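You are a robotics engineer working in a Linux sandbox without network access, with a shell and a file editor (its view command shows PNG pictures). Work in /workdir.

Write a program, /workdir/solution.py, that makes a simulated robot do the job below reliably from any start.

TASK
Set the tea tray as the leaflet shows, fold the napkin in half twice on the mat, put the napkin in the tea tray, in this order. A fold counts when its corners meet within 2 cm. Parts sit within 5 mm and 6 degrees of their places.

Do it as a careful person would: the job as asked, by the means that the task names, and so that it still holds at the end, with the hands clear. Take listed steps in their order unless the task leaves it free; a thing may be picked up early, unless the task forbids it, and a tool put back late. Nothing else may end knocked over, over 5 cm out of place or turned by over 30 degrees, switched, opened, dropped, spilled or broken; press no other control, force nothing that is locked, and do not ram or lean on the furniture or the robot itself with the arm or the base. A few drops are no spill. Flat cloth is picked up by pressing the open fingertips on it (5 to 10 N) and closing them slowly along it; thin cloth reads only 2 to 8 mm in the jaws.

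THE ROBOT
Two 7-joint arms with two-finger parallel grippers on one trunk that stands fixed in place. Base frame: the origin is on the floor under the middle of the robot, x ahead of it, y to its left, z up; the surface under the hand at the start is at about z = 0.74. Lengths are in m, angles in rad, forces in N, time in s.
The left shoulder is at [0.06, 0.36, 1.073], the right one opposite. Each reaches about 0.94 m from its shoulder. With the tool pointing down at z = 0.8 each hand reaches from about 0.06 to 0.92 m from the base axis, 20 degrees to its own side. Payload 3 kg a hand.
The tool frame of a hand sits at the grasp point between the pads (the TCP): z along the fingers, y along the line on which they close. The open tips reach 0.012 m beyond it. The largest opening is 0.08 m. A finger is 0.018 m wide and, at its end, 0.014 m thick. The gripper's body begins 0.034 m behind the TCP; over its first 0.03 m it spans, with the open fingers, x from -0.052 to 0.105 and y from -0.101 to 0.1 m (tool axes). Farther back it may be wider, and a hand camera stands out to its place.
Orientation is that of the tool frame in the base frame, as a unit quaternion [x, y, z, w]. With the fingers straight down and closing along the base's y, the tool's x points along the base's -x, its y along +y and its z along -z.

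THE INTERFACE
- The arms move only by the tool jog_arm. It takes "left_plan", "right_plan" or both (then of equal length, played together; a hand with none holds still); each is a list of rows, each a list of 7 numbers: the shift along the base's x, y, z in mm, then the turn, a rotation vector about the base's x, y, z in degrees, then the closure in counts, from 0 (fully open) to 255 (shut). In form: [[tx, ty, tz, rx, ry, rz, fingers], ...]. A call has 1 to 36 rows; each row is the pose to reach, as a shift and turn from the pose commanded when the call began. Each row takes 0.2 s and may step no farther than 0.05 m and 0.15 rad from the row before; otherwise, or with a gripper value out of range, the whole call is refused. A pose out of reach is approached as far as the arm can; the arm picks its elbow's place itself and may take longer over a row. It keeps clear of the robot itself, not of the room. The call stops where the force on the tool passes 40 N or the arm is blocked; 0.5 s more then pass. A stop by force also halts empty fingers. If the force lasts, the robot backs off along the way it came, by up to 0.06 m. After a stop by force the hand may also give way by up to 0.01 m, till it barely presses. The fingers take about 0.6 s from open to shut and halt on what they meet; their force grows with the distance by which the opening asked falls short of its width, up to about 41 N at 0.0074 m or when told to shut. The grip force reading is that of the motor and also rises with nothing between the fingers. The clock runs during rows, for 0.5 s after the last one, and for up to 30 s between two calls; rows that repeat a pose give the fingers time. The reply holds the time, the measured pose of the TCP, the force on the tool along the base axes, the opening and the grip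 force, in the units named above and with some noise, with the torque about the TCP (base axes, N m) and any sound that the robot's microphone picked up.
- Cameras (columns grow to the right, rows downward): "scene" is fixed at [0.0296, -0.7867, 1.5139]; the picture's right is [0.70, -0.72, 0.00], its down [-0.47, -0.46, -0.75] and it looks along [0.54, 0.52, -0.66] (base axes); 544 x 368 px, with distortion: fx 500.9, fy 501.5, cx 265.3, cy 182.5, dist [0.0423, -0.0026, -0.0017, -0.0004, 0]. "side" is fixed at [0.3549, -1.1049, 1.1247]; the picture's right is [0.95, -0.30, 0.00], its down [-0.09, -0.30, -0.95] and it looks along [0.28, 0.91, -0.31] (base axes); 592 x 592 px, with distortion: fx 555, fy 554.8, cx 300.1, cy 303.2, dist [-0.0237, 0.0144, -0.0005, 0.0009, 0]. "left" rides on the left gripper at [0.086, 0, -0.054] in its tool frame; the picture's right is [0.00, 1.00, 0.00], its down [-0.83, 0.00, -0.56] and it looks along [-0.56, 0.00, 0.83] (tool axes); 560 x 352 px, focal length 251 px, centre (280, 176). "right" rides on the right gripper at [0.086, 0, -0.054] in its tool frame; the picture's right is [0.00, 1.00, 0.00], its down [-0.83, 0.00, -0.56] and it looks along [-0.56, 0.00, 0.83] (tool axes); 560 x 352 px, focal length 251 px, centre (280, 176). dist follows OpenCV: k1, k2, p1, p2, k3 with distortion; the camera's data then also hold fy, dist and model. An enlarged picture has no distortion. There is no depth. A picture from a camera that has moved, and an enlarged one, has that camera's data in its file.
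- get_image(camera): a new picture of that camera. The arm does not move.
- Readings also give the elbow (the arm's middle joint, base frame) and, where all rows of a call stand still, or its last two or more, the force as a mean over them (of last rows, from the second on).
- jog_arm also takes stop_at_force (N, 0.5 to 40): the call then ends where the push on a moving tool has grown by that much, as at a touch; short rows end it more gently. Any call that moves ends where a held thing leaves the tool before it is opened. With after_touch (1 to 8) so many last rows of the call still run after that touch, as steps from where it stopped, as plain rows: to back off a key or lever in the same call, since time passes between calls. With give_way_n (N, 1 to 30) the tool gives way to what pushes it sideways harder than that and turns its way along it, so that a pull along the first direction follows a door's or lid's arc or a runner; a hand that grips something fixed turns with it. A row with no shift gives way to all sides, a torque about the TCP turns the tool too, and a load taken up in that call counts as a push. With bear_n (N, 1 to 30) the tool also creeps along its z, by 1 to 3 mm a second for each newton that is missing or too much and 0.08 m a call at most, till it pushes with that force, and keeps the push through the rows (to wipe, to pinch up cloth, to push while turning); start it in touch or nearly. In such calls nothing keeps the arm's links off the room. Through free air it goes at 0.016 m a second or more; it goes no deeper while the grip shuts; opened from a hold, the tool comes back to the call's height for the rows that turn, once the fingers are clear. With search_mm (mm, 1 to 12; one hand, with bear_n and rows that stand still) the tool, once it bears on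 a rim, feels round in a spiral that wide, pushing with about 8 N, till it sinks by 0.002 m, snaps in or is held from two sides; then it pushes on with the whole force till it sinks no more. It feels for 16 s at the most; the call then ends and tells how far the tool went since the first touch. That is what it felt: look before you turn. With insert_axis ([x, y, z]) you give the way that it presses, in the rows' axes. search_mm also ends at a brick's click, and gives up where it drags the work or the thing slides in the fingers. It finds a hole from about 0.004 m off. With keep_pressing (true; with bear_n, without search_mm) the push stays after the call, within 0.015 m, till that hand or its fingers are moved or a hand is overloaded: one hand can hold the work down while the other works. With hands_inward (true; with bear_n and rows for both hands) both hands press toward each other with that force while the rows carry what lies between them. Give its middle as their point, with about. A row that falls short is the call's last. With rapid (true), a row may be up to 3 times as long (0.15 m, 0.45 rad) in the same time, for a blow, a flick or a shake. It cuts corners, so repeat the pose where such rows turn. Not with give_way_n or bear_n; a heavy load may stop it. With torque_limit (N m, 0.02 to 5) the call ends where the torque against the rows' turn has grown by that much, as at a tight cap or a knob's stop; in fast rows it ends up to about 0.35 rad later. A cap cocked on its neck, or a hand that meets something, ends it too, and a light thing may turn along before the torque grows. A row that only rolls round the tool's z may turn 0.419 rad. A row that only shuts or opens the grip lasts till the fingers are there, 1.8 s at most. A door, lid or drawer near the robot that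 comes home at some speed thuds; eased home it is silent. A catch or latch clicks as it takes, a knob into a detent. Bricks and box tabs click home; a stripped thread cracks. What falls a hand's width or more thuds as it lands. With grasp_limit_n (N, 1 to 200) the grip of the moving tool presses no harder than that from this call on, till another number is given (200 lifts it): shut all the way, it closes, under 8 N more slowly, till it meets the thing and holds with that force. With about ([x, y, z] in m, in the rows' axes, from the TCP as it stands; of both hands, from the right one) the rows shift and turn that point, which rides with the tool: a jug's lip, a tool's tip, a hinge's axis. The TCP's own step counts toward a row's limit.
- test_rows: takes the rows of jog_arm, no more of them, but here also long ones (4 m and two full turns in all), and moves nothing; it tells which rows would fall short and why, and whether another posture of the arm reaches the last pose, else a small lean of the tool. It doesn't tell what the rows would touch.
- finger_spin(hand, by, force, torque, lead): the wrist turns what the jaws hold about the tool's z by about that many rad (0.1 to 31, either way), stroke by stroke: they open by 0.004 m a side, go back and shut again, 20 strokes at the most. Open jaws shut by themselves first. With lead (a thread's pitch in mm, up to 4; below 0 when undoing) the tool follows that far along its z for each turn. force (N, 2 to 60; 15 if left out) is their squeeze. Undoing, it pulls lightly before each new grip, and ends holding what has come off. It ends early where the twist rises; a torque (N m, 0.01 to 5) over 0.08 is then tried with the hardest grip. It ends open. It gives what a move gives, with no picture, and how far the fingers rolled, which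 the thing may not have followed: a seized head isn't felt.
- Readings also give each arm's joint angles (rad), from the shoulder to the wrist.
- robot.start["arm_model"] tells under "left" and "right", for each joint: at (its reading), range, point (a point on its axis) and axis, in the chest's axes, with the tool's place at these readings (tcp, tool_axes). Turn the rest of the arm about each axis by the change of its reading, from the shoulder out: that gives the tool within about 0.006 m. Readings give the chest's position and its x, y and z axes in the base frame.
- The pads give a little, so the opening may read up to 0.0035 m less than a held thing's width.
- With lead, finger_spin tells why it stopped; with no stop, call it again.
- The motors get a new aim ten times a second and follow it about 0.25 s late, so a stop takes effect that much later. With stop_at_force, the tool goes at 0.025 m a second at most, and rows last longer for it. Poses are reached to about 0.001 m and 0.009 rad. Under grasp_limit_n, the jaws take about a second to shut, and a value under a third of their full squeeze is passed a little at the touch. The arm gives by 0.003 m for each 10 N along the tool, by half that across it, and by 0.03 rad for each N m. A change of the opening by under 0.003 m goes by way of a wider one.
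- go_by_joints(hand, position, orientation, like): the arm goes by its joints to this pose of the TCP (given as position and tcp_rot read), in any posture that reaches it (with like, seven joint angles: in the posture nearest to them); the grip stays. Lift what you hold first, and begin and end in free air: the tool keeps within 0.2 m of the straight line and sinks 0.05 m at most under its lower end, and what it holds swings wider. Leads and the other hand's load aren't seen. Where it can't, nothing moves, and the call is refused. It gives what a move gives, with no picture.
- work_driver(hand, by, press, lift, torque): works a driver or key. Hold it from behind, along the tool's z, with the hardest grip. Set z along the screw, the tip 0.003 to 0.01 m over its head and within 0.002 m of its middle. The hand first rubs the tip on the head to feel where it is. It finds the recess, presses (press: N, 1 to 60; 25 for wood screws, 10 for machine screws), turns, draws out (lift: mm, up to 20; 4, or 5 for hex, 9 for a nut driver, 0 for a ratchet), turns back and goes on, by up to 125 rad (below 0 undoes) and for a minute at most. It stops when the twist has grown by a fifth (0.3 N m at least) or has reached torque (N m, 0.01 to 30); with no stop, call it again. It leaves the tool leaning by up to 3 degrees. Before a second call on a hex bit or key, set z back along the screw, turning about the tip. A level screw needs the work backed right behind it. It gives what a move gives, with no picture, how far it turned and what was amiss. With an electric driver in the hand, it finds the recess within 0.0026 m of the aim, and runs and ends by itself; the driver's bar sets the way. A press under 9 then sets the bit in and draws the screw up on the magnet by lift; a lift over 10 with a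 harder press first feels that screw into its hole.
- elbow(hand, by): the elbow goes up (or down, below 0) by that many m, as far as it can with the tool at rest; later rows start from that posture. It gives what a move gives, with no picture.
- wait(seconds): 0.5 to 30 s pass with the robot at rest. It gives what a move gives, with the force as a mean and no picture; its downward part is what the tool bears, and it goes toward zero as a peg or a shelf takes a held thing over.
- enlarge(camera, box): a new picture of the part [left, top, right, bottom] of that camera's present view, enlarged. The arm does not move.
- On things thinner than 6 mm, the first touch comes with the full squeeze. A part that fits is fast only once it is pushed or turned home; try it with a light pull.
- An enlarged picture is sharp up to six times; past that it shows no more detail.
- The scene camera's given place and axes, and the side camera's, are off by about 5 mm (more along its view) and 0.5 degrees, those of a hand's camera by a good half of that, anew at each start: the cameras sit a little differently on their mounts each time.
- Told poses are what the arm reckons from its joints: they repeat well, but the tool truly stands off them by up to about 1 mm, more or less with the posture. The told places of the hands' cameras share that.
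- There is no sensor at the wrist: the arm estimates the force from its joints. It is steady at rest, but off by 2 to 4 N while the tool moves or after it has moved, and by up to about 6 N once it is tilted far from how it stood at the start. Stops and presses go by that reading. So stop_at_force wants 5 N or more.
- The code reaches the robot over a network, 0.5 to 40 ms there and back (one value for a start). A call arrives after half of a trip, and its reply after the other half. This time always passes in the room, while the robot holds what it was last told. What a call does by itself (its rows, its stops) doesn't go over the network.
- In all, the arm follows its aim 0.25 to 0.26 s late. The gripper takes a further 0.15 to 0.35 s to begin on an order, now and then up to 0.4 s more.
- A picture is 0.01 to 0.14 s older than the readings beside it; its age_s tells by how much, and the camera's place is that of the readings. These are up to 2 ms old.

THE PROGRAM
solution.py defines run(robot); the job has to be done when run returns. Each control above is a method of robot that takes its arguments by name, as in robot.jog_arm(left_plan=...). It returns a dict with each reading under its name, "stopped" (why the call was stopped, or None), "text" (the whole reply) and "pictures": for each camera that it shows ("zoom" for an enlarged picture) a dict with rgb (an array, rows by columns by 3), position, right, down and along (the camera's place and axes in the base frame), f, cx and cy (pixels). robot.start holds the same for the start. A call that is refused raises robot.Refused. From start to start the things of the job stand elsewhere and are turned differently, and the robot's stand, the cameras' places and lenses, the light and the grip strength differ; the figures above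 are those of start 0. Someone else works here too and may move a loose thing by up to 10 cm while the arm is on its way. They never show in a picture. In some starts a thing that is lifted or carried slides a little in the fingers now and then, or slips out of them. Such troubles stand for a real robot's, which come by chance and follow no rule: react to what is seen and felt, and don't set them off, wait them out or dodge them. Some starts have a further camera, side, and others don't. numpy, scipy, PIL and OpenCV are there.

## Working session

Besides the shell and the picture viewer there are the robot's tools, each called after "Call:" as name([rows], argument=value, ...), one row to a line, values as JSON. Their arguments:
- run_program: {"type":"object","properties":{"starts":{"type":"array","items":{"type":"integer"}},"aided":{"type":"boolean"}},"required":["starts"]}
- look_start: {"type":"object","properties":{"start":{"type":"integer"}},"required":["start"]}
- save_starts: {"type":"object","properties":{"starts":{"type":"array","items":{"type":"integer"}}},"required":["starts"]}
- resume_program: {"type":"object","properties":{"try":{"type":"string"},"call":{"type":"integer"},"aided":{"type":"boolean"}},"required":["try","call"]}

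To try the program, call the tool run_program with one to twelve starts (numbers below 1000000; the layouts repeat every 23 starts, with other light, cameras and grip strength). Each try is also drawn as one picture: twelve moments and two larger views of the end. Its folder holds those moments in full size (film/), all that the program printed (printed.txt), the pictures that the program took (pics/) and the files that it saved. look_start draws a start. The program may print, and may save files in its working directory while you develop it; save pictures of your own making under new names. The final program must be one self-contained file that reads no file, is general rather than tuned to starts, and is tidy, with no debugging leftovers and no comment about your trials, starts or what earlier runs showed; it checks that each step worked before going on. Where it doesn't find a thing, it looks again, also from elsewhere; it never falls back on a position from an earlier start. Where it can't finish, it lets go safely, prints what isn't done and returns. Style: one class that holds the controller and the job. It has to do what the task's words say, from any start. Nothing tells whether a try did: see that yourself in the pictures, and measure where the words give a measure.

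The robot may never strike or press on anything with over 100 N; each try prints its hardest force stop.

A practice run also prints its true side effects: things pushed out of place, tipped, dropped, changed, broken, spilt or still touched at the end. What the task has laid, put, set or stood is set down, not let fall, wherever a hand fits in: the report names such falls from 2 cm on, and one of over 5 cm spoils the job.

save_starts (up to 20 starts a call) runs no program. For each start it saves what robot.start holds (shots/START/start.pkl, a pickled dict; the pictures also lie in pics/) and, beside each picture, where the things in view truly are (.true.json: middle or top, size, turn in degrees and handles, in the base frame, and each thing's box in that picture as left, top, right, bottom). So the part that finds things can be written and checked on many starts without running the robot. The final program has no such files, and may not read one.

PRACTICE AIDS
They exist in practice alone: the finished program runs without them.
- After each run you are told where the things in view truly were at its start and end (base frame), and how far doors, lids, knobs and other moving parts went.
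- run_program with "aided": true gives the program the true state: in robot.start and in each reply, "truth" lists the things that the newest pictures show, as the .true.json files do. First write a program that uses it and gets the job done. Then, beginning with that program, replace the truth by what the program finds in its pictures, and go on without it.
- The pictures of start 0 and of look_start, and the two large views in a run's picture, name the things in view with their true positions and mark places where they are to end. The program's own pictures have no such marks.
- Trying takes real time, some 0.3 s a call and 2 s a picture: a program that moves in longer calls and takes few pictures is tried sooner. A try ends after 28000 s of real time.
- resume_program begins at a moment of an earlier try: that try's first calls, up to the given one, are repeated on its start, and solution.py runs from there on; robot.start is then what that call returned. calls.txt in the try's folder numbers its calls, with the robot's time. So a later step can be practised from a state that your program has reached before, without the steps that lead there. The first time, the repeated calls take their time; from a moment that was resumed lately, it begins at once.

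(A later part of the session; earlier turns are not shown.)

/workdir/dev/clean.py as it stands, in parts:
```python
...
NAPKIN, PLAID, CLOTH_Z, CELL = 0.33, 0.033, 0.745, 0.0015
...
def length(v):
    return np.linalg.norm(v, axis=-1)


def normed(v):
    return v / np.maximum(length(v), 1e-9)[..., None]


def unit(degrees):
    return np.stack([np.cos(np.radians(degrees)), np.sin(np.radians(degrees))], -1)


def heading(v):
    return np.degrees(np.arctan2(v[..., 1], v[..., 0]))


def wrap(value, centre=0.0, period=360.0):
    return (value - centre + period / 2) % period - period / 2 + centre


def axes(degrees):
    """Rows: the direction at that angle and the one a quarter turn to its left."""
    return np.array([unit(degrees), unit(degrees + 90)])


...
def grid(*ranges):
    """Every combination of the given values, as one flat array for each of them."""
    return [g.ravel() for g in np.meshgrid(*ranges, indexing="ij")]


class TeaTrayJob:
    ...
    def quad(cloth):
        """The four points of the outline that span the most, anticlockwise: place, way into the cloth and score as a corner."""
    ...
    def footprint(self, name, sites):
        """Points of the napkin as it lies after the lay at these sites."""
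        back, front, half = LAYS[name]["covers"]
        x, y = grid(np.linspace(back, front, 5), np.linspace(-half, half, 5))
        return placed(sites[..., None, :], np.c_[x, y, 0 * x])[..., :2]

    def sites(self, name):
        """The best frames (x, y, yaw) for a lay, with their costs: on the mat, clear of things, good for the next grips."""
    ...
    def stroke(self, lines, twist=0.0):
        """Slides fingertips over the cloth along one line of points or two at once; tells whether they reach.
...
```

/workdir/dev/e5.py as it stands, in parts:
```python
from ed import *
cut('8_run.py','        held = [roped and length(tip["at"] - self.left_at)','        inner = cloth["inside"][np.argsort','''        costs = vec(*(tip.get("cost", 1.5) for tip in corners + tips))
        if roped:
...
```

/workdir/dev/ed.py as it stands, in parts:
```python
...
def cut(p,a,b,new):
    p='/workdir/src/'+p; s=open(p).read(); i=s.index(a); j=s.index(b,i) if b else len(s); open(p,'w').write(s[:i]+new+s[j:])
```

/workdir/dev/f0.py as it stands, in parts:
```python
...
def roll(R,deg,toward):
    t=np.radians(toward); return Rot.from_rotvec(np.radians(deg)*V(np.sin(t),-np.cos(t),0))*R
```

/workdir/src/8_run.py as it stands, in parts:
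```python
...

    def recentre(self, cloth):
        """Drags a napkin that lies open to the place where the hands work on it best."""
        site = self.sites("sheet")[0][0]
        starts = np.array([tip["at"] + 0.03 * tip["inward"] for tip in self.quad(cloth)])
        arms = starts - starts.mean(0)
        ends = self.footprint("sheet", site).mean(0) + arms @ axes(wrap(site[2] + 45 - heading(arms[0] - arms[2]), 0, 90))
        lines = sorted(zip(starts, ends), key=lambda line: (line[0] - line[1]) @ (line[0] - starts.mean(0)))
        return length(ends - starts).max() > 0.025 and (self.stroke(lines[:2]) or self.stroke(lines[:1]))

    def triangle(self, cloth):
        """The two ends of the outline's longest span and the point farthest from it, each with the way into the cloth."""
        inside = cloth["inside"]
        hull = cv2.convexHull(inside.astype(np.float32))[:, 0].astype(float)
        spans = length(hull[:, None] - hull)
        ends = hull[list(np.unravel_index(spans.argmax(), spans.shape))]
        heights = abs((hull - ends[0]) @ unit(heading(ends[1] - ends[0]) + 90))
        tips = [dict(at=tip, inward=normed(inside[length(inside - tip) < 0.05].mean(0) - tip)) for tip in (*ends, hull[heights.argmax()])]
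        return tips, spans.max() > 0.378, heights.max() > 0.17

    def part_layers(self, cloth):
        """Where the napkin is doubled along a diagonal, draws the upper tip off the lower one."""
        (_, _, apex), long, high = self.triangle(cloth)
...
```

```bash
cd /workdir && cat src/7_fold.py src/6_cloth_see.py
```

```text
    # ---------------------------------------------------------------- handling the napkin

    def lay(self, name, cloth, choices):
        return self.carry_out(name, cloth, self.plan_lay(name, choices))

    def carry_out(self, name, cloth, plan):
        """Pinches the napkin as planned, lifts it and lays it down.

        Returns None if that is out of reach; else the plan, in which "done" tells whether it was carried out.
        """
        if not plan:
            return None
        lay, ways = LAYS[name], plan["ways"]
        above = {hand: self.within_reach(hand, shifted(way[0], z=0.095)) for hand, way in ways.items()}
        if not self.travel({**above, **plan["idle"]}, low=0.86):
            return None
        grips = {hand: self.aim_grip(lay, hold, hand, way[0], plan["grips"][hold, 2], cloth)
                 for hold, (hand, way) in enumerate(ways.items())}
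        if None in grips.values():
            return plan
        if self.pinch(grips, lay["force"]):
            rows = self.rows(self.aim, {hand: way[1:] for hand, way in ways.items()}, lay["speed"])
            if lay["exact"] and len(ways) == 2:
                planned, actual = (length(a[:2] - b[:2]) for a, b in ([way[0] for way in ways.values()], self.aim.values()))
                rows = self.narrowed(rows, np.minimum(np.arange(len(rows["left"])) / 8, 1) * (planned - actual) / 2)
            plan["done"] = self.draw(rows, name != "drag")
        if plan["done"]:
            self.napkin, self.left_at, self.misses = self.footprint(name, plan["site"]), plan["site"][:2], []
        self.let_go(list(ways), plan["done"] * lay["leave"] * unit(plan["site"][2]), lay["press"])
        return plan

    def aim_grip(self, lay, hold, hand, down, yaw, cloth):
        """Corrects a planned pinch by a close look; returns how it is to be made, or None if the napkin has been moved."""
        near = self.flatten(self.picture(hand), down[:2], 0.2)
        offset = self.offset(cloth, near, down[:2], lay["exact"])
        if offset is None:
            return None
        down, inward = shifted(down, offset), yaw + 90 * lay["sweep"]
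        if lay["depths"]:
            depth = lay["depths"][hold] - self.bearing(down[4:6] @ unit(inward))
            edge = [self.border(near, down[:2] + vec(0.02, aside) @ axes(inward), inward + 180) for aside in (-0.03, 0, 0.03)]
            down[:2] += (np.median((edge - down[:2]) @ unit(inward)) + depth) * unit(inward)
        sweep = lay["sweep"] * lay["opening"] / 2000 * unit(inward)
        down = shifted(down, -sweep)
        pads = placed(down[[0, 1, 3]], [(0, side * (0.005 + lay["opening"] / 2000), 0) for side in (-1, 1)])
        bare = not lay["exact"] and not (self.read(near, pads[None, :, :2])[..., 0] > 0.5).any()
        by_rim = self.room(at_height(down, TRAY_FLOOR_Z + 0.005)) < 0.04
        return dict(down=down, sweep=sweep, bare=bare, layers=lay["layers"][hold], thick=min(lay["thick"], 0.009 if by_rim else 1))

    @staticmethod
    def narrowed(rows, by):
        """The rows of both hands, each hand brought that much nearer to the other."""
        inward = normed(rows["right"][:, :2] - rows["left"][:, :2]) * np.reshape(by, (-1, 1))
        return {hand: shifted(own, SIDE[hand] * inward) for hand, own in rows.items()}

    def draw(self, rows, back):
        """Carries the cloth along the rows; tells whether it got to the end.

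        It goes on after a slide, and with the hands nearer together if the cloth is taut; after a bump or a loss it may go back.
        """
        reached = 0
        for _ in range(6):
            stopped = self.play({hand: own[reached:] for hand, own in rows.items()})
            holding = min(map(self.width, rows)) > 0.0006
            if not stopped:
                return holding
            reached += np.argmin(sum(length(own[reached:, :3] - self.aim[hand][:3]) for hand, own in rows.items()))
            across = normed(self.aim["right"][:3] - self.aim["left"][:3])
            taut = len(rows) == 2 and min(SIDE[hand] * across @ self.now[hand + "_force"] for hand in rows) > 4
            if taut:
                rows = self.narrowed(rows, 0.018)
            self.move({hand: [own[reached]] for hand, own in rows.items()}, 0.1)
            if not holding or not (taut or "left the tool" in stopped):
                break
        if back:
            self.play({hand: own[reached::-1] for hand, own in rows.items()})
        return False

    def offset(self, cloth, near, at, exact):
        """How far from `at` a close view shows that spot, by the plaid or else by the outline; None if the napkin has been moved."""
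        steps = np.arange(-0.045, 0.046, 0.003)
        offsets = np.stack(grid(steps, steps), -1)
        shows, red = np.nan_to_num(self.read(cloth, at + offsets[None])[0]).T
        score, place = self.fit_patch(near, vec(*at, 0), offsets, red, shows, ((0.006, 2), (0.0012, 0.5)))
        if score > 0.55:
            return place[:2] - at
        shifts = offsets[length(offsets) < 0.016]
        misfits = np.nanmean(abs(self.read(near, at + shifts[:, None] + offsets)[..., 0] - shows), 1) + 2 * length(shifts)
        return shifts[misfits.argmin()] if misfits.min() < (0.13 if exact else 0.33) else None

    @staticmethod
    def bearing(tilt):
        """How far ahead of the TCP fingertips that lean by that many degrees bear on the mat."""
        return 0.012 * np.sin(np.radians(tilt)) - 0.009 * np.clip(tilt / 7, -1, 1)

    def skimming(self, poses, gap):
        """The poses at the height where the fingertips pass that far above the mat."""
        along, across = (np.radians(abs((poses[..., 4:6] * unit(poses[..., 3] + turn)).sum(-1))) for turn in (0, 90))
        tips = 0.012 * np.cos(np.hypot(along, across)) + 0.009 * np.sin(along) + (0.014 + poses[..., 6] / 2000) * np.sin(across)
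        return shifted(poses, z=MAT_Z + tips + gap - poses[..., 2])

    def pinch(self, grips, force):
        """Presses the open fingers on the cloth, closes them along it and lifts a little; tells whether all grips are sound.

        Hands whose pads stand astride a narrow end, on the bare mat, close just above it.
        """
        shares = np.r_[0, np.linspace(0, 1, 8), 1, 1, 1]
        for attempt in range(3):
            downs = {hand: shifted(grip["down"], opening=grip["down"][6] + 4 * attempt) for hand, grip in grips.items()}
            self.move({hand: [self.skimming(down, gap) for gap in (0.05, 0.012)[min(attempt, 1):]] for hand, down in downs.items()}, 0.1)
            for hand, down in downs.items():
                self.touch(hand, self.skimming(down, 0.0015 - 0.0004 * attempt if grips[hand]["bare"] else -0.003)[2], 5)
            rows = {hand: shifted(self.aim[hand], shares[:, None] * grips[hand]["sweep"], opening=(1 - shares) * down[6])
                    for hand, down in downs.items()}
            pressing = {hand: own for hand, own in rows.items() if not grips[hand]["bare"]}
            if pressing and not self.play(pressing, grasp_limit_n=200, bear_n=max(force, 7 + 1.5 * attempt), insert_axis=[0, 0, -1]):
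                rows = {hand: own for hand, own in rows.items() if hand not in pressing}
            for hand, own in rows.items():
                own[:, 2] = max(self.aim[hand][2], self.skimming(own[0], 0.0007)[2])
                own[:, 6] = np.minimum(own[:, 6], 1000 * self.width(hand))
            if rows:
                self.play(rows, grasp_limit_n=200)
            self.play({hand: shifted(self.aim[hand], z=vec(1, 1, 1, 1, 2, 3, 4) * 0.0035) for hand in grips})
            for hand, grip in grips.items():
                if LEAST_WIDTH[1] < self.width(hand) < LEAST_WIDTH[grip["layers"]]:
                    self.regrip(hand)
            grips = {hand: grip for hand, grip in grips.items() if not LEAST_WIDTH[grip["layers"]] < self.width(hand) < grip["thick"]}
            if not grips:
                return True
            self.move({hand: [self.skimming(self.aim[hand], 0.002)] for hand in grips}, 0.05)
            self.play({hand: shifted(self.aim[hand], opening=shares * downs[hand][6]) for hand in grips})
        self.misses += [grip["down"][:2] for grip in grips.values()]
        return False

    def regrip(self, hand):
        """Lets go of a pleat in the lower layer and takes it again farther in, where the upper layer lies over it."""
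        inward = unit(self.aim[hand][3])
        self.move({hand: [shifted(self.aim[hand], z=-0.011)]}, 0.05)
        self.play({hand: shifted(self.aim[hand], opening=vec(14, 14))})
        up = shifted(self.aim[hand], z=0.022)
        over = pose(up[:2] + 0.009 * inward, up[2], up[3], 8 * inward, 30)
        self.move({hand: [up, over]}, 0.1)
        self.touch(hand, self.skimming(over, 0.003)[2], 5)
        self.play({hand: shifted(self.aim[hand], opening=vec(22, 14, 6, 0, 0))}, grasp_limit_n=200)
        self.move({hand: [shifted(self.aim[hand], z=0.011)]}, 0.03)

    def let_go(self, hands, shift, press):
        """Opens the hands, if asked to with the tips on the cloth so that they spread its pleat, and takes them up.

        With the shift, which mostly follows the opening, the rear finger lays the pinched end flat.
        """
        shares = vec(0, 0, 0.15, 0.3, 0.45, 0.6, 0.8, 1, 1)
        rows = {hand: shifted(self.aim[hand], shares[:, None] * shift, opening=np.minimum(9.2 * np.arange(9), 46)) for hand in hands}
        if press:
            rows = {hand: self.skimming(own, 0.002) for hand, own in rows.items()}
            self.move({hand: [own[0]] for hand, own in rows.items()}, 0.03)
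        if self.play(rows):
            self.set_fingers(dict.fromkeys(hands, 46))
        self.rise(hands, 0.09)

    def shed(self):
        """Where the napkin hangs from a finger, lays it out, holds it down with the other hand and draws the finger off."""
        for hand in HANDS:
            picture, other = self.picture(hand), OTHER[hand]
            below = self.plane(self.aim[hand], (0.03, 0.08), 0.005, self.aim[hand][2] - 0.12, self.aim[hand][3])
            reddish = (picture["colour"][..., :2] > (0.25, 0.08)).all(-1)
            if self.aim[hand][2] < 1.0 or np.nan_to_num(self.sample(picture, reddish, below)).mean() < 0.06:
                continue
            middle = self.footprint("rope", self.sites("rope")[0][0]).mean(0)
            down = {side: self.within_reach(side, pose(middle + (0, 0.11 * SIDE[side]), 0.79, -90 * SIDE[side], opening=0)) for side in HANDS}
            self.travel({hand: shifted(down[hand], (0, -0.2 * SIDE[hand]), 0.3, 80), other: self.rest(other)})
            self.move({hand: [shifted(down[hand], opening=80)]})
            if self.travel({other: down[other]}):
                self.touch(other, MAT_Z, 12)
                self.move({hand: [shifted(self.aim[hand], (0, 0.06 * SIDE[hand]), 0.16)]}, 0.06, stop_at_force=15)
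            self.rise(HANDS)
            self.napkin = middle + 0.15 * unit(np.arange(0, 360, 30))

    def stroke(self, lines, twist=0.0):
        """Slides fingertips over the cloth along one line of points or two at once; tells whether they reach.

        They bear on it between the last two points. Between any before those they skim it, which lays a standing flap over.
        To twist the cloth as well they stand apart.
        """
        lines = np.array(lines)
        on_table = ((self.table[0] + 0.025 < lines) & (lines < self.table[1] - 0.025)).all()
        if not on_table or self.room(at_height(np.linspace(lines[:, -2], lines[:, -1], 12), PINCH_Z)).min() < 0.012:
            return False
        yaw, tilt = grid(np.arange(0, 360, 15), (0, 11, 22, 32, -12, -24, -34, -44))
        options = []
        for hands in itertools.permutations(HANDS, len(lines)):
            ways, costs = {hand: self.rest(hand) for hand in HANDS}, np.zeros((1, 1))
            for hand, line in zip(hands, lines):
                yaws = self.handy(hand, line[0], yaw)
                places = np.r_[line[:1], line][:, None] - self.bearing(tilt)[:, None] * unit(yaws)
                poses = pose(places, PINCH_Z, yaws, tilt[:, None] * unit(yaws), 36 if twist else 0)
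                poses[0, :, 2] += 0.06
                poses[-1, :, 3:6] = np.c_[yaws + twist, tilt[:, None] * unit(yaws + twist)]
                arm = line[-2] - SHOULDER[hand][:2]
                jam = 0.33 * normed(line[-1] - line[-2]) @ arm / (arm @ arm)
                own = (self.crowding(self.slack({hand: poses}).min(0)) + 0.0002 * tilt ** 2 + 1.5 * max(jam - 0.5, 0)
                       + 0.0005 * abs(yaws - self.rest(hand)[3]) - 0.2 * SIDE[hand] * line[0, 1])
                best = np.expand_dims(np.argsort(own)[:20], HANDS.index(OTHER[hand]))
                ways[hand], costs = poses[:, best], costs + own[best]
            costs = costs + self.crowding(self.slack(ways, apart=0.04 * (len(lines) == 1)).min(0))
            ways = dict(zip(HANDS, np.broadcast_arrays(*ways.values())))
            best = np.unravel_index(costs.argmin(), costs.shape)
            options.append((costs[best], {hand: ways[hand][(slice(None), *best)] for hand in hands}))
        cost, ways = min(options, key=lambda option: option[0])
        if cost > 1.2 or not self.travel({hand: ways[hand][0] if hand in ways else self.rest(hand) for hand in HANDS}):
            return False
        self.move({hand: [self.skimming(way[1], 0.016 if twist else 0.009)] for hand, way in ways.items()}, 0.1)
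        if lines.shape[1] > 2:
            self.move({hand: [*self.skimming(way[1:-2], 0.0035), self.skimming(way[-3], 0.0005)] for hand, way in ways.items()}, 0.05)
            self.move({hand: self.skimming(way[-3:-1], 0.013) for hand, way in ways.items()}, 0.1)
        for hand, way in ways.items():
            self.touch(hand, self.skimming(way[-2], -0.005)[2], 5)
        self.move({hand: [self.aim[hand] + way[-1] - way[-2]] for hand, way in ways.items()}, 0.04, bear_n=5, insert_axis=[0, 0, -1])
        self.rise(list(ways), 0.06)
        return True

    # ---------------------------------------------------------------- seeing the napkin

    def flatten(self, picture, centre, half):
        """The picture laid on the mat: where it shows the napkin, and how red that is there."""
        points = self.plane(centre, (half, half), CELL, CLOTH_Z)
        shows = self.sample(picture, self.napkin_pixels(picture), points)
        red = self.sample(picture, np.clip(picture["colour"][..., 0] + 0.1, 0, 0.9), points)
        return dict(points=points[..., :2], layers=np.dstack([shows, red]))

    def look_at_napkin(self, toward=None):
        """A view of the whole napkin, with its outline and corners; from over its middle, or its end `toward` that heading."""
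        for attempt in range(6):
            if not len(self.napkin):
                self.search(attempt)
                continue
            middle = (self.napkin.min(0) + self.napkin.max(0)) / 2
            ring = unit(np.arange(0, 360, 15))
            cover = self.napkin[np.argmax(self.napkin @ ring.T, 0)] + (0.05 + 0.02 * attempt) * ring
            target = middle if toward is None else self.napkin[np.argmax(self.napkin @ unit(toward))]
            cloth = self.flatten(self.view(HANDS, target, cover, 0.48 + 0.025 * attempt), middle, 0.4)
            shows = cloth["layers"][..., 0]
            pieces = self.blobs((shows > 0.5) & (self.room(at_height(cloth["points"], 0.78), ["tray"]) > 0.004), 1500)
            self.napkin = cloth["points"][pieces[0]][::40] if pieces else np.zeros((0, 2))
            if not pieces:
                self.shed()
                continue
            if attempt >= 2 or not (self.morph(pieces[0], cv2.MORPH_DILATE, 3) & np.isnan(shows)).any():
                return self.describe(cloth, ndimage.binary_fill_holes(pieces[0]))
        raise RuntimeError("the napkin was not found")

    def describe(self, cloth, mask):
        shows = cloth["layers"][..., 0]
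        shows[...] = np.where(np.isnan(shows), np.nan, mask)
        cloth.update(inside=cloth["points"][mask], area=mask.sum() * CELL ** 2, tips=self.tips(cloth))
        corners = [self.fit_corner(cloth, *tip) for tip in cloth["tips"]]
        cloth["corners"] = []
        for corner in sorted(corners, key=lambda corner: -corner["score"]):
            if corner["score"] > 0.55 and all(length(corner["at"] - other["at"]) > 0.02 for other in cloth["corners"]):
                cloth["corners"].append(corner)
        return cloth

    @staticmethod
    def quad(cloth):
        """The four points of the outline that span the most, anticlockwise: place, way into the cloth and score as a corner."""
        inside = cloth["inside"]
        hull = cv2.convexHull(inside.astype(np.float32))[:, 0].astype(float)
        cross = np.outer(hull[:, 0], hull[:, 1]) - np.outer(hull[:, 1], hull[:, 0])
        triangles = cross[:, :, None] + cross[None] + cross.T[:, None]
        i, j = np.unravel_index(np.argmax(triangles.max(2) - triangles.min(2)), cross.shape)
        result = []
        for tip in hull[[i, triangles[i, j].argmin(), j, triangles[i, j].argmax()]]:
            near = [corner for corner in cloth["corners"] if length(corner["at"] - tip) < 0.14 * (corner["score"] - 0.45)]
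            if near:
                blunt = max(length(inside - near[0]["at"]).min() - 0.003, 0)
                result.append(dict(near[0], tip=tip, inward=normed(near[0]["edges"].sum(0)), score=near[0]["score"] - 10 * blunt))
            else:
                result.append(dict(at=tip, tip=tip, inward=normed(inside[length(inside - tip) < 0.04].mean(0) - tip), score=0.4))
        return result

    def tips(self, cloth):
        """The points at which the outline juts out, each with the direction that leads into the cloth."""
        shows, radius = cloth["layers"][..., 0], int(0.024 / CELL)
        mask = shows > 0.5
        disc = cv2.getStructuringElement(cv2.MORPH_ELLIPSE, (2 * radius + 1,) * 2) / (np.pi * radius ** 2)
        share = cv2.filter2D(np.nan_to_num(shows), -1, disc)
        rim = mask & ~self.morph(mask, cv2.MORPH_ERODE, 1) & (share < 0.4)
        inside, tips = cloth["points"][mask], []
        for point in cloth["points"][rim][np.argsort(share[rim])]:
            if all(length(point - tip) > 0.025 for tip, _ in tips):
                tips.append((point, normed(inside[length(inside - point) < 0.04].mean(0) - point)))
        return tips[:12]

    @staticmethod
    def read(cloth, points):
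        """The view's layers at points of the mat, given as rows by columns."""
        cells = ((points - cloth["points"][0, 0]) / CELL).astype(np.float32)
        return cv2.remap(cloth["layers"], cells[..., 1], cells[..., 0], cv2.INTER_LINEAR, borderValue=(np.nan,) * 4)

    @staticmethod
    def plaid(material):
        """How red the napkin is at these places, measured from its white corner."""
        white = np.clip(0.5 + (PLAID / 6 - abs(wrap(material - PLAID / 6, 0, PLAID))) / 0.003, 0, 1)
        return (1 - 0.7 * white[..., 0]) * (1 - 0.7 * white[..., 1])

    def fit_patch(self, cloth, place, offsets, red, inside, stages):
        """Moves a patch, given as offsets from a place (x, y, angle), to where it fits best: (score, place)."""
        known = np.isfinite(inside)
        plain = inside > 0.5
        red = normed(red[plain] - red[plain].mean())
        for reach, swing in stages:
            places = place + np.stack(grid(*[np.linspace(-r, r, 7) for r in (*np.broadcast_to(reach, 2), swing)]), -1)
            places[:, :2] = place[:2] + (places[:, :2] - place[:2]) @ axes(place[2])
            points = places[:, None, :2] + offsets[:, :1] * unit(places[:, 2])[:, None] + offsets[:, 1:] * unit(places[:, 2] + 90)[:, None]
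            shows, seen = np.moveaxis(self.read(cloth, points), -1, 0)
            seen = np.nan_to_num(seen[:, plain], nan=0.45)
            wrong = np.nan_to_num(abs(shows - inside), nan=0.3)
            scores = normed(seen - seen.mean(1, keepdims=True)) @ red - wrong[:, plain].mean(1)
            if (known & ~plain).any():
                scores -= 0.8 * wrong[:, known & ~plain].mean(1)
            place = places[np.argmax(scores)]
        return scores.max(), place

    def fit_corner(self, cloth, tip, inward):
        """The napkin's corner that fits a tip best: its place, its two edges and where in the plaid they begin."""
        steps = np.r_[-0.009, -0.006, -0.003, np.arange(0.002, 0.047, 0.003)]
        offsets = np.stack(grid(steps, steps), -1)
        inside = (offsets > 0).all(1).astype(float)
        fits = []
        for begins in itertools.product((0, PLAID / 3), repeat=2):
            fits.append((*self.fit_patch(cloth, vec(*tip, heading(inward) - 45), offsets, self.plaid(offsets + begins), inside,
                                         ((0.006, 21), (0.002, 6))), begins))
        score, place, begins = max(fits, key=lambda fit: fit[0])
        return dict(score=score, at=place[:2], edges=axes(place[2]), begins=vec(*begins))

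    def fit_plaid(self, cloth, place, begins, along, across, reach):
        """Moves a place (x, y, angle) that stands for a corner of the plaid till the checks in a box beside it fit."""
        offsets = np.stack(grid(np.arange(*along, 0.003), np.arange(*across, 0.003)), -1)
        return self.fit_patch(cloth, place, offsets, self.plaid(offsets + begins), np.ones(len(offsets)),
                              ((reach, 9), (0.003, 3), (0.001, 1)))

    @staticmethod
    def next_corner(begins, steps=1):
        """Where in the plaid the edges begin at the corner that comes so many steps later, anticlockwise."""
        for _ in range(steps % 4):
            begins = vec(begins[1], PLAID / 3 - begins[0])
        return begins

    def border(self, cloth, start, way):
        """The point at which a strip that leads that way from the start leaves the cloth."""
        along, aside = np.arange(0, 0.07, 0.0005), np.linspace(-0.012, 0.012, 9)
        strip = start + aside[:, None, None] * unit(way + 90) + along[:, None] * unit(way)
        return start + 0.0005 * np.median(np.nansum(self.read(cloth, strip)[..., 0], 1)) * unit(way)

    def middles(self, cloth):
        """The middles of opposite edges that lie flat, found by counting the checks from a clear corner.

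        Each entry holds both middles (x, y, the edge's direction) and where in the plaid the first edge begins.
        """
        found = []
        for corner, back in itertools.product([tip for tip in self.quad(cloth) if tip["score"] > 0.8], (0, 1)):
            begins, places = self.next_corner(corner["begins"], -back), [vec(*corner["at"], heading(corner["edges"][0]) - 90 * back)]
            for along, across in [(checks * (1 - 2 * back), 0) for checks in (1.0, 2.0, 2.0)] + [(0, 2.0)] * 5:
                score, place = self.fit_plaid(cloth, placed(places[-1], (along * PLAID, across * PLAID, 0)), begins, (-0.03, 0.03),
                                              (-0.042, -0.006) if across else (0.006, 0.042), 0.006)
                if score < 0.6:
                    break
                places.append(place)
            else:
                pair = places[3], places[-1] + vec(0, 0, 180)
                misses = [length(self.border(cloth, placed(place, (0, 0.03, 0))[:2], place[2] - 90) - place[:2]) for place in pair]
                central = length((pair[0] + pair[1])[:2] / 2 - cloth["inside"].mean(0)) < 0.028
                if central and max(misses) < 0.0045 and all(length(place[:2] - other[0][:2]) > 0.05 for place in pair for other in found):
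                    found.append((*pair, begins))
        return found

    def read_fold(self, cloth, fold):
        """Measures a folded napkin, given roughly which way its fold faces and how its top layer's plaid begins.

        Tells whether it has that shape. If so the fold gains, for the left end, the middle and the right end
        of the open edge: the top layer's places there, and the gaps (along, aside) to the layer under it.
        """
        tips = np.array([tip["at"] for tip in self.quad(cloth)])
        tips = np.roll(tips, -np.argmax(tips @ unit(fold["facing"] + 45)), 0)
        sides = np.roll(tips, -1, 0) - tips
        if (abs(length(sides) - np.tile([NAPKIN / 2, fold["long"]], 2)) > 0.045).any():
            return False
        facing = heading(sides[3] - sides[1] + (sides[2] - sides[0]) @ axes(90)) - 90
        frame, tops, gaps, scores, widths = axes(facing), [], [], [], []
        for index, side in ((1, 1), (2, -1)):
            inner = tips[index] + vec(0.03, -0.03 * side) @ frame
            outer = self.border(cloth, inner, facing + 180) + self.border(cloth, inner, facing + 90 * side) - inner
            fits = [self.fit_plaid(cloth, vec(*(outer + vec(along, -across * side) @ frame), facing + 90 * (index - 2)),
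                                   self.next_corner(fold["begins"], index - 2), (0.004, 0.046), (0.004, 0.046), 0.012)
                    for along, across in ((0.01, 0.008), (0.03, 0.008), (0.01, 0.028))]
            score, top = max(fits, key=lambda fit: fit[0] + 0.15 * (fit is fits[0]))
            own = top[2] - 90 * (index - 2)
            inner = top[:2] + vec(0.022, -0.022 * side) @ axes(own)
            gaps.append([(length(self.border(cloth, inner, own + turn) - inner) - 0.023) * sign for turn, sign in ((180, -1), (90 * side, side))])
            widths.append(2 * (self.border(cloth, top[:2] + vec(0.125, -0.045 * side) @ frame, facing) - top[:2]) @ frame[0] - NAPKIN)
            tops.append(top[:2])
            scores.append(score)
        _, middle = self.fit_plaid(cloth, vec(*np.mean(tops, 0), facing - 90), self.next_corner(fold["begins"], -1),
                                   (-0.033, 0.033), (0.004, 0.04), 0.011)
        inner = middle[:2] + 0.022 * frame[0]
        aside = gaps[0][1] + gaps[1][1]
        gaps.insert(1, [0.023 - length(self.border(cloth, inner, facing + 180) - inner), aside])
        tops.insert(1, middle[:2])
        fold.update(facing=facing, tops=np.array(tops), gaps=np.array(gaps), widths=vec(*widths), scores=vec(*scores), cloth=cloth)
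        return True
```

```bash
cd /workdir && cat src/2_motion.py; cat dev/c1.py dev/x12.py dev/tail.py dev/lg3.sh
```

```text
    # ---------------------------------------------------------------- moving

    def call(self, control, **arguments):
        reply = getattr(self.robot, control)(**arguments)
        self.now.update(reply)
        return reply

    @staticmethod
    def tilt(poses):
        return Rotation.from_rotvec(np.stack([poses[..., 5], -poses[..., 4], 0 * poses[..., 4]], -1), degrees=True)

    def turn(self, poses):
        spin = Rotation.from_rotvec(poses[..., 3, None] * UP, degrees=True)
        return self.tilt(poses) * spin * Rotation.from_quat([0, 1, 0, 0])

    def measured(self, hand):
        x, _, z = Rotation.from_quat(self.now[hand + "_tcp_rot"]).as_matrix().T
        place = self.now[hand + "_position"]
        result = pose(place, place[2], 0, normed(z[:2]) * np.degrees(np.arccos(min(1, -z[2]))), self.aim[hand][6])
        result[3] = wrap(heading(-self.tilt(result).inv().apply(x)), self.aim[hand][3])
        return result

    def width(self, hand):
        return self.now[hand + "_gripper_width"]

    @staticmethod
    def rows(start, ways, speed, spin=36.0):
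        """Cuts the ways of the hands into rows of 0.2 s; all hands pass their n-th pose together."""
        keys = {hand: np.array([start[hand], *way]) for hand, way in ways.items()}
        steps = np.diff(list(keys.values()), axis=1)
        lasts = np.maximum(length(steps[..., :3]) / speed, length(steps[..., 3:6]) / spin).max(0)
        times = np.r_[0, np.cumsum(np.maximum(lasts, 0.1))]
        count = int(np.ceil(times[-1] / 0.2))
        moments = np.arange(1, count + 1) / count * times[-1]
        return {hand: np.array([np.interp(moments, times, column) for column in key.T]).T for hand, key in keys.items()}

    def play(self, rows, **options):
        """Plays rows of poses; returns why they were stopped, or None."""
        count = len(next(iter(rows.values())))
        for first in range(0, count, 36):
            plans = {}
            for hand, poses in rows.items():
                poses = poses[first:first + 36]
                step = poses[0] - self.measured(hand)
                if length(step[:3]) > 0.049 or length(step[3:6]) > 8.4:
                    self.aim.update({hand: self.measured(hand) for hand in rows})
                    return FELL_SHORT
                turns = self.turn(poses) * Rotation.from_quat(self.now[hand + "_tcp_rot"]).inv()
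                plans[hand + "_plan"] = np.c_[1000 * (poses[:, :3] - self.now[hand + "_position"]),
                                              turns.as_rotvec(degrees=True),
                                              np.round(255 * (1 - np.clip(poses[:, 6], 0, 80) / 80))].tolist()
                self.aim[hand] = poses[-1].copy()
            stopped = self.call("jog_arm", **plans, **options)["stopped"]
            for hand in rows:
                actual = self.measured(hand)
                miss = actual - self.aim[hand]
                if stopped or "bear_n" in options or length(miss[:3]) > 0.004 or length(miss[3:6]) > 1.2:
                    self.aim[hand] = actual
                if "bear_n" not in options and (length(miss[:3]) > 0.015 or length(miss[3:6]) > 6):
                    stopped = stopped or FELL_SHORT
            if stopped:
                return stopped
        return None

    def move(self, ways, speed=0.21, **options):
        return self.play(self.rows(self.aim, ways, speed), **options)

    def set_fingers(self, openings, **options):
        self.play({hand: np.array([shifted(self.measured(hand), opening=opening)] * 2)
                   for hand, opening in openings.items()}, **options)

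    def touch(self, hand, lowest, force=6.0):
        """Lowers the hand till it meets something; tells whether it did."""
        goal = shifted(self.aim[hand], z=lowest - self.aim[hand][2])
        return bool(self.move({hand: [goal]}, 0.018, stop_at_force=force))

    def rise(self, hands, by=0.08):
        self.move({hand: [self.within_reach(hand, shifted(self.aim[hand], z=by))] for hand in hands}, 0.12)

    # ---------------------------------------------------------------- keeping clear

    def arm(self, hand, poses):
        """The arm at each of the poses: centres and radii of its balls, and how far its joints are from their ends."""
        shape, poses = poses.shape[:-1], poses.reshape(-1, 7)
        tool = self.turn(poses).as_matrix()
        local = np.tile(np.r_[FINGER_BALLS, FINGER_BALLS, HAND_BALLS], (len(poses), 1, 1))
        local[:, :FINGERS, 1] += np.maximum(poses[:, 6:] / 2000, PARTS[self.load[hand]][0] if self.load[hand] else 0)
        local[:, :FINGERS // 2, 1] *= -1
        centres = poses[:, None, :3] + local[..., :3] @ tool.transpose(0, 2, 1)

        along = tool[:, :, 2]
        flange = poses[:, :3] - TOOL_LENGTH * along
        forearm = normed((flange - SHOULDER[hand]) * [1, 1, 0])
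        for _ in range(3):
            outward = normed(forearm - along * (forearm * along).sum(1, keepdims=True))
            wrist = flange - WRIST_OFFSET * outward
            span = wrist - SHOULDER[hand]
            reach, level = length(span), normed(span * [1, 1, 0])
            opened = np.clip((UPPER_ARM ** 2 + reach ** 2 - FOREARM ** 2) / (2 * UPPER_ARM * reach), -1, 1)
            raised = (np.arcsin(span[:, 2] / reach) + np.arccos(opened))[:, None]
            elbow = SHOULDER[hand] + UPPER_ARM * (level * np.cos(raised) + UP * np.sin(raised))
            slope = np.arctan2((wrist - elbow)[:, 2], ((wrist - elbow) * level).sum(1)) - np.radians(12.1)
            forearm = level * np.cos(slope)[:, None] + UP * np.sin(slope)[:, None]
        across, swing = np.cross(UP, level), np.maximum(0.088, 0.056 - 0.55 * UPPER_ARM * np.cos(raised))
        links = [elbow + share * (wrist - elbow) + side * half * across for side in (-1, 1)
                 for share, half in ((0, swing), (0.33, 0.06), (0.66, 0.035), (1, 0.035))]
        links += [(elbow + SHOULDER[hand]) / 2] + [elbow - 0.02 * UP + side * 0.05 * across for side in (-1, 1)]

        twist = SIDE[hand] * (poses[:, 3] - heading(self.tilt(poses).inv().apply(outward)))
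        bend = np.degrees(np.arccos(np.clip((forearm * along).sum(1), -1, 1)))
        inward = np.degrees(slope - np.arctan2(along[:, 2], (along * level).sum(1)))
        angles = np.minimum.reduce([twist + 203, 113 - twist, bend - 9, inward + 3])
        joints = np.minimum.reduce([0.712 - reach, reach - 0.215, 0.002 * angles])
        radii = np.r_[local[0, :, 3], np.full(len(links), 0.062)]
        return np.concatenate([centres, np.stack(links, 1)], 1).reshape(*shape, -1, 3), radii, joints.reshape(shape)

    @staticmethod
    def outside(*distances):
        """Distance from a body, given the distances beyond its faces, which meet at right angles."""
        distances = np.array(np.broadcast_arrays(*distances))
        return np.sqrt((np.maximum(distances, 0) ** 2).sum(0)) + np.minimum(distances.max(0), 0)

    def room(self, points, skip=()):
        """Distance of the points from the wall, the leaflet, the tray and the parts."""
        gaps = [np.full(points.shape[:-1], 1.0)]
        if self.wall is not None:
            gaps.append(abs(self.wall) - np.sign(self.wall) * points[..., 1])
        if self.leaflet is not None:
            front, side = np.moveaxis((points[..., :2] - self.leaflet[:2]) @ axes(self.leaflet[2]).T, -1, 0)
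            face = front * np.cos(LEAFLET_SLOPE) + (points[..., 2] - TABLE_Z) * np.sin(LEAFLET_SLOPE)
            section = np.maximum.reduce([face, -front - LEAFLET_DEPTH, points[..., 2] - LEAFLET_TOP_Z])
            gaps.append(self.outside(section, abs(side) - self.leaflet[3]) - 0.004)
        if self.tray is not None and "tray" not in skip:
            local = (points[..., :2] - self.tray[:2]) @ axes(self.tray[2]).T
            beyond, hollow = abs(local) - TRAY_HALF, (COMPARTMENT_HALF - abs(local - COMPARTMENT)).min(-1)
            gaps.append(np.maximum(self.outside(beyond[..., 0], beyond[..., 1], points[..., 2] - TRAY_RIM_Z), hollow))
        for name, foot in self.parts.items():
            if name not in skip and name not in self.load.values():
                radius, height, _ = PARTS[name]
                gaps.append(self.outside(length(points[..., :2] - foot[:2]) - radius, points[..., 2] - foot[2] - height))
        return np.min(gaps, 0)

    @staticmethod
    def between(*arms):
        """The least distance between two arms."""
        (a, b), radii = (arm[0].astype(np.float32) for arm in arms), arms[0][1]
        radii = (radii + np.interp(radii, (0.032, 0.05, 0.06, 0.062), (0, 0.015, 0.015, 0.025))).astype(np.float32)
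        squares = (a * a).sum(-1)[..., None] + (b * b).sum(-1)[..., None, :] - 2 * a @ np.swapaxes(b, -1, -2)
        return (np.sqrt(np.maximum(squares, 0)) - (radii[:, None] + radii)).min((-1, -2))

    def slack(self, poses, skip=(), apart=0.0):
        """For poses of one hand or of both, the least room that is left, in metres; below zero they can't be taken."""
        arms = [self.arm(hand, own) for hand, own in poses.items()]
        gaps = [self.between(*arms) - apart] if len(arms) == 2 else []
        for centres, radii, joints in arms:
            floor = (centres[..., FINGERS:, 2] - radii[FINGERS:]).min(-1) - MAT_Z
            gaps += [joints, floor + 0.008, (self.room(centres, skip) - radii).min(-1)]
        return np.min(np.broadcast_arrays(*gaps), 0)

    def within_reach(self, hand, wanted):
        """The pose, moved toward the shoulder or away from it as far as the arm needs."""
        inward = normed(SHOULDER[hand][:2] - wanted[:2])
        steps = np.linspace(-0.12, 0.12, 25)
        options = shifted(wanted, steps[:, None] * inward)
        return options[np.argmax(np.minimum(self.arm(hand, options)[2], 0.008) - 0.1 * abs(steps))]

    def rest(self, hand):
        """Where an idle hand waits; near the wall it is farther ahead, since the drawn-back elbow swings out."""
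        ahead = np.interp(self.wall * SIDE[hand], (0.55, 0.64), (0.55, 0.47)) if self.wall * SIDE[hand] > 0 else 0.47
        return pose((ahead, 0.33 * SIDE[hand]), 1.12, -45 * SIDE[hand], opening=self.aim[hand][6])

    def aside(self, hand, poses):
        """A waiting place that keeps the hand out of the way while the other takes these poses."""
        x, y, z = grid((0, -0.1, 0.1), vec(0, 0.1, 0.2) * SIDE[hand], (0, 0.08))
        options = shifted(self.rest(hand), np.c_[x, y], z)
        room = self.between(self.arm(hand, options[:, None]), self.arm(OTHER[hand], poses)).min(1)
        worth = np.minimum(room, 0.06) + 2 * np.minimum(self.slack({hand: options}), 0.03) - 0.04 * length(np.c_[x, y, z])
        return options[np.argmax(worth)]

    def separate(self):
        """Moves arms that stand in each other's way apart, a step at a time."""
        x, y, z = grid(*[(0, -0.03, 0.03)] * 3)
        for hand in HANDS * 4:
            options = shifted(self.aim[hand], np.c_[x, y], np.maximum(z, min(0.9 - self.aim[hand][2], 0)))
            room = self.between(self.arm(hand, options), self.arm(OTHER[hand], self.aim[OTHER[hand]]))
            if room[0] > 0.03:
                return
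            self.move({hand: [options[np.argmax(room + 2 * np.minimum(self.slack({hand: options}), 0.005))]]}, 0.08)

    def route(self, goals, low):
        """The quickest clear way to the goals that goes sideways no lower than `low`, as stages of ways; or None."""
        def arch(hand, height, by_rest):
            start, goal = self.aim[hand], goals[hand]
            if length(goal[:2] - start[:2]) < 0.015 and abs(goal[3] - start[3]) < 10 and height == low:
                return [start, (start + goal) / 2, goal, goal]
            ends = [self.within_reach(hand, shifted(end, z=height - end[2])) if end[2] < height else end
                    for end in (start, goal)]
            middle = self.rest(hand) if by_rest else self.within_reach(hand, (ends[0] + ends[1]) / 2)
            return [ends[0], middle, ends[1], goal]

        orders = [[list(goals)]] + ([[[hand], [OTHER[hand]]] for hand in HANDS] if len(goals) == 2 else [])
        ends = {hand: np.array([self.aim[hand], goals.get(hand, self.aim[hand])]) for hand in HANDS}
        wanted = min(0.02, self.slack(ends).min() - 0.002)
        options = []
        for by_rest, height, order in itertools.product((False, True), (low, 0.92, 1.0, 1.07, 1.15), orders):
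            place, least, count = dict(self.aim), 1.0, 0
            stages = [{hand: arch(hand, max(height, low), by_rest) for hand in group} for group in order]
            for ways in stages:
                rows = self.rows(place, ways, 0.1, 25)
                least = min(least, self.slack({**place, **rows}).min())
                count += len(next(iter(rows.values())))
                place.update({hand: way[-1] for hand, way in ways.items()})
            options.append((count + 6000 * max(0, wanted - least), least, stages))
            if least >= wanted:
                break
        _, least, stages = min(options, key=lambda option: option[0])
        return stages if least > min(wanted, 0) - 0.006 else None

    def travel(self, goals, speed=0.21, low=0.85):
        """Takes the hands to their goals; an idle hand that is in the way steps aside. Tells whether they got there."""
        for _ in range(3):
            stages = self.route(goals, low)
            stopped = next(filter(None, (self.move(ways, speed) for ways in stages)), None) if stages else FELL_SHORT
            if not stopped:
                for hand in goals:
                    self.untwist(hand)
                return True
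            self.separate()
            if "force" in stopped or "blocked" in stopped:
                break
            for hand in set(HANDS) - set(goals):
                goals = {**goals, hand: self.aside(hand, np.array([self.aim[OTHER[hand]], goals[OTHER[hand]]]))}
        return False

    def untwist(self, hand):
        """Brings the elbow back up where the first and third joints have wound apart; a raised and empty arm goes by its joints."""
        joints, place = vec(*self.now[hand + "_joint angles"]), self.aim[hand]
        if abs(joints[2]) > 0.4 and place[2] > 1.0 and (place[6] > 0 or self.width(hand) < 0.0006):
            like = joints * [0, 1, 0, 1, 0, 1, 1]
            like[0] = -SIDE[hand] * np.radians(heading(place[:3] - TOOL_LENGTH * self.turn(place).apply(UP) - SHOULDER[hand]))
            with contextlib.suppress(self.robot.Refused):
                self.call("go_by_joints", hand=hand, position=self.now[hand + "_position"],
                          orientation=self.now[hand + "_tcp_rot"], like=like.tolist())
        if abs(self.now[hand + "_joint angles"][2]) > 0.8:
            with contextlib.suppress(self.robot.Refused):
                self.call("elbow", hand=hand, by=0.1)
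CLOTH_LOG=False
for _name in 'halve quarter stow lay pinch let_go offset stroke recentre part_layers'.split(): _trace(_name)
def _truth(s,tag):
    t=_T.get('napkin')
    if not t: return
    c=np.array(t['own_corners'])[:,:2]; d=np.sort([length(c[i]-c[j]) for i in range(4) for j in range(i)])
    _log('           FOLD',tag,'dists',(1000*d).round().astype(int).tolist(),'open',t['lies_open'],'mid',t['centre'][:2])
_look=TeaTrayJob.look_at_napkin
def _look2(s,*a,**k):
    _stack.append('look'); c=_look(s,*a,**k); _stack.pop(); q=s.quad(c); P=np.array([k['at'] for k in q])
    _log(f"{s.now['time']:6.1f} #{s._calls}   LOOK p{_n[0]} area {c['area']/NAPKIN**2:.2f}",*[f"{k['score']:.2f}" for k in q],(1000*length(P-np.roll(P,1,0))).astype(int),(1000*length(P[:2]-P[2:])).astype(int)); _truth(s,''); return c
TeaTrayJob.look_at_napkin=_look2
_rf=TeaTrayJob.read_fold
def _rf2(s,c,f):
    pickle.dump({k:f[k] for k in('facing','begins','long')},open(f'fold{_n[0]:03d}.pkl','wb')); r=_rf(s,c,f); t=_T.get('napkin')
    if not r: _log('           READ none'); return r
    r=f
    tr=''
    if t:
        C=np.array(t['own_corners'])[:,:2]; fr=axes(r['facing'])
        tr=[(1000*(C[length(C-top)<.06]-top)@fr.T).round().astype(int).tolist() for top in r['tops'][::2]]
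    _log('           READ',(1000*r['gaps']).round().astype(int).tolist(),'w',(1000*r['widths']).round().astype(int).tolist(),r['scores'].round(2),(f'est{1000*s.corner_spread(r):.0f}' if r['long']<.2 else ''),'true',tr); return True
TeaTrayJob.read_fold=_rf2
_plan=TeaTrayJob.plan_lay
def _plan2(s,name,ch):
    pl=_plan(s,name,ch)
    if pl: _log(f"           PLAN {name} cost {pl['cost']:.2f} site {_fmt(pl['site'])}",*[f"{h[0]} {w[0][:2].round(3)} {w[0][3]:.0f}>{w[-1][3]:.0f} t{w[0][4:6]@unit(w[0][3]):.0f} L{length(w[:,4:6]).max():.0f}" for h,w in pl['ways'].items()])
    elif ch: _log('           NOPLAN',name,len(ch))
    return pl
TeaTrayJob.plan_lay=_plan2
_call3=TeaTrayJob.call
def _call4(s,control,**k):
    if control in('go_by_joints','elbow'): b=s.now[k['hand']+'_joint angles']
    r=_call3(s,control,**k)
    if control in('go_by_joints','elbow'): _log('           JOINTS',control,k['hand'],np.round(b,1).tolist(),np.round(s.now[k['hand']+'_joint angles'],1).tolist(),r['stopped'])
    if 'leant' in r['text'] and r['stopped']: _log('           ELBOWS',s.now['left_elbow'],s.now['right_elbow'],s.wall)
    return r
TeaTrayJob.call=_call4
for _name in 'regrip drag trim'.split(): _trace(_name)
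_pd=TeaTrayJob.plan_drag
def _pd2(s,*a):
    pl=_pd(s,*a)
    if pl: w=pl['ways'][s.tray_hand]; _log(f"           PLAN drag cost {pl['cost']:.2f} from {_fmt(a[0])} site {_fmt(pl['site'])} yaw {w[0,3]:.0f}>{w[-1,3]:.0f} L{length(w[:,4:6]).max():.0f} z{w[:,2].max():.3f}")
    else: _log('           NOPLAN drag',_fmt(a[0]))
    return pl
TeaTrayJob.plan_drag=_pd2
for _name in 'even reopen shed smooth unhook clear_hands'.split(): _trace(_name)
def _run(s):
    try: s.survey(); s.set_tray(); s.place_napkin(); s.set_tray(); _log('DONE')
    finally: s.clear_hands()
TeaTrayJob.run=_run
def _truth(s,tag):
    t=_T.get('napkin')
    if not t: return
    c=np.array(t['own_corners']); d=np.sort([length(c[i,:2]-c[j,:2]) for i in range(4) for j in range(i)])
    _log('           FOLD',tag,'dists',(1000*d).round().astype(int).tolist(),('z'+str((1000*c[:,2]-743).round().astype(int).tolist()) if d[-1]<.1 else ''),'open',t['lies_open'],'mid',t['centre'][:2])


# ======== development tail
import pickle, traceback, time as _time
np.set_printoptions(precision=4,suppress=True,linewidth=200)
def _log(*a): open('log.txt','a').write(' '.join(map(str,a))+'\n')
def _fmt(v):
    if isinstance(v,np.ndarray): return str(np.round(v,4).tolist()) if v.size<=10 else f'<{v.shape}>'
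    if isinstance(v,dict): return f"<fold {v['facing']:.0f}>" if 'facing' in v else f"<plan {v['done']}>" if 'ways' in v else '<pic>' if 'rgb' in v else '<cloth>' if 'layers' in v else '{'+', '.join(f'{k}:{_fmt(x)}' for k,x in v.items())+'}'
    if isinstance(v,(list,tuple)): return '['+', '.join(map(_fmt,v[:8]))+']'
    if isinstance(v,(float,np.floating)): return f'{v:.4f}'
    return str(v)
_depth=[0]; _T={}; _n=[0]; _stack=[]
def _trace(name):
    f=getattr(TeaTrayJob,name)
    def g(s,*a,**k):
        _log(f"{s.now['time']:6.1f} #{getattr(s,'_calls',0)} "+'  '*_depth[0]+name,_fmt(a),_fmt(k) if k else ''); _depth[0]+=1; _stack.append(name)
        try: r=f(s,*a,**k)
        finally: _depth[0]-=1; _stack.pop()
        if r is not None: _log('        '+'  '*_depth[0]+'-> '+name,_fmt(r))
        return r
    setattr(TeaTrayJob,name,g)
_call=TeaTrayJob.call
def _call2(s,control,**k):
    r=_call(s,control,**k); s._calls=getattr(s,'_calls',0)+1
    for t in r.get('truth') or []: _T[t['name']+('T' if 'top' in t else '')]=t
    hs=[h for h in HANDS if h+'_plan' in k]
    if control=='jog_arm':
        extra=[l for l in r['text'].split('\n') if not l.startswith(('time','left_','right_','chest','stops so far')) and 'joints allow' not in l and 'hardest press' not in l and 'head pan' not in l and l.strip()]
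        if extra or 'bear_n' in k or 'grasp_limit_n' in k:
            _log('          '+'  '*_depth[0]+'.',' '.join(f"{h[0]}{s.now[h+'_position']} F{s.now[h+'_force']} w{s.width(h)} g{s.now[h+'_finger_force']}" for h in hs),' / '.join('touch' if 'as much as' in e else e[:200] for e in extra))
    return r
TeaTrayJob.call=_call2
_pic=TeaTrayJob.picture
def _pic2(s,hand,around=None):
    p=_pic(s,hand,around); _n[0]+=1
    name=f"p{_n[0]:03d}_{'_'.join(_stack[-2:])}"
    st={k:v for k,v in s.__dict__.items() if k not in('robot','now','best_sites')}; st['now']={k:v for k,v in s.now.items() if k not in('pictures','truth','arm_model')}
    pickle.dump((dict(p,rgb=p['rgb'].astype(np.uint8),colour=p['colour'].astype(np.float16)),st,dict(_T)),open(name+'.pkl','wb'))
    t=_T.get('napkin'); _log('          '+'  '*_depth[0]+'pic',name,hand,(f"open {t['lies_open']} {t['own_corners']}" if t and CLOTH_LOG else ''))
    return p
TeaTrayJob.picture=_pic2
CLOTH_LOG=False
for _name in 'survey set_tray seat search look_at_tray tray_is_set pick put insert release'.split(): _trace(_name)
def run(robot):
    job=TeaTrayJob(robot)
    try: job.run()
    except Exception as e: _log(''.join(l for l in traceback.format_tb(e.__traceback__) if ', in g\n' not in l)[-900:],repr(e)); print(repr(e))
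    _log('END',job.now['time'],'cpu',round(_time.process_time(),1),_fmt(job.parts),_fmt(job.tray))
#!/bin/bash
./lg2.sh "$@" | sed -E 's/ d[0-9]+,[0-9]+,[0-9]+( z\S+)?( [^R]|x|$)/\2/; s/ true .*\]\]\]//; s/ z\[[^]]*\]//; s/ \[[0-9. ]+\]//; s/ . the (left|right) (upper arm|forearm) leant.*/ LEANT/' | awk '/^==/{printf "\n%s\n",$0;next}{printf "%s|",$0}' | sed -E 's/ p[0-9]+ / /g; s/ +/ /g; s/(:-?[0-9]\.[0-9])[0-9]/\1/g; s/READ //g; s/\[\[/[/g; s/\]\]+/]/g; s/\],\[/;/g; s/Error\(.cap.\)//g'
```

```bash
cd /workdir/dev && cat q9.py ed.py && python3 - <<'E'
from ed import *
cut('8_run.py','    def recentre(self, cloth):','    def triangle(self, cloth):','''    def recentre(self, cloth):
        """Drags a napkin that lies open toward the place where the hands work on it best, by two corners or else by one point.

        Drawn by one point, it swings about a pivot behind its middle.
        """
        site = self.sites("sheet")[0][0]
        starts = np.array([tip["at"] + 0.03 * tip["inward"] for tip in self.quad(cloth)])
        middle, goal = starts.mean(0), self.footprint("sheet", site).mean(0)
        shifts = goal - starts + (starts - middle) @ axes(wrap(site[2] + 45 - heading(starts[0] - starts[2]), 0, 90))
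        leading = np.argsort((shifts * (middle - starts)).sum(1))[:2]
        if length(shifts).max() > 0.025 and any(self.stroke([(starts[index], starts[index] + share * shifts[index]) for index in leading])
                                                for share in (1, 0.6)):
            return True
        index, swing, span = grid(range(8), (-65, -40, -15, 15, 40, 65), (0.04, 0.08, 0.13))
        arms = np.r_[starts, (starts + np.roll(starts, 1, 0)) / 2][index] - middle
        pulls, radii = span[:, None] * unit(heading(arms) + swing), length(arms)[:, None]
        moved = middle + arms + pulls - radii * normed(arms * (1 + NAPKIN ** 2 / 6 / radii ** 2) + pulls)
        gains = (length(middle - goal) - length(moved - goal)) * np.where(index < 4, 1, 0.6)
        return any(self.stroke([(middle + arms[best], middle + arms[best] + pulls[best])]) for best in np.argsort(-gains) if gains[best] > 0.012)

''')
E
```

```text
from pv import *
ims=[];lab=[]
for a in sys.argv[1:]:
    run,s,n=a.split(':'); J,p,T=load(find(run,s,n)); im,Q=draw(J,p,None,T['napkin'],(.42,.5),.002,vec(.6,J.mat[1]))
    P=J.plane(vec(.6,J.mat[1]),(.42,.5),.002,.76)[::-1,::-1]; im[J.room(P)<0]=(255,0,255)
    o=placed(J.mat,[(x*J.mat_half[0],y*J.mat_half[1],0) for x,y in((1,1),(1,-1),(-1,-1),(-1,1))]); cv2.polylines(im,[np.array([Q(q) for q in o])],True,(255,255,0),1)
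    for nm,c in(('sheet',(0,255,0)),('square',(0,255,255))):
        for site in J.sites(nm)[0][:2]:
            f=J.footprint(nm,site); cv2.polylines(im,[np.array([Q(q) for q in f[[0,4,24,20]]])],True,c,1)
    for h in HANDS:
        for r in(.44,.785): cv2.circle(im,Q(SHOULDER[h][:2]),int(r/.002),(255,255,255),1)
    print(a,J.mat,J.leaflet,J.wall,J.table.ravel(),J.tray); ims.append(im); lab.append(a)
mont(ims,3,'/workdir/dev/a.png',1.0,lab)
def sub(p,a,b):
    p='/workdir/src/'+p; s=open(p).read(); assert s.count(a)==1,(p,s.count(a),a); open(p,'w').write(s.replace(a,b))
def cut(p,a,b,new):
    p='/workdir/src/'+p; s=open(p).read(); i=s.index(a); j=s.index(b,i) if b else len(s); open(p,'w').write(s[:i]+new+s[j:])
```

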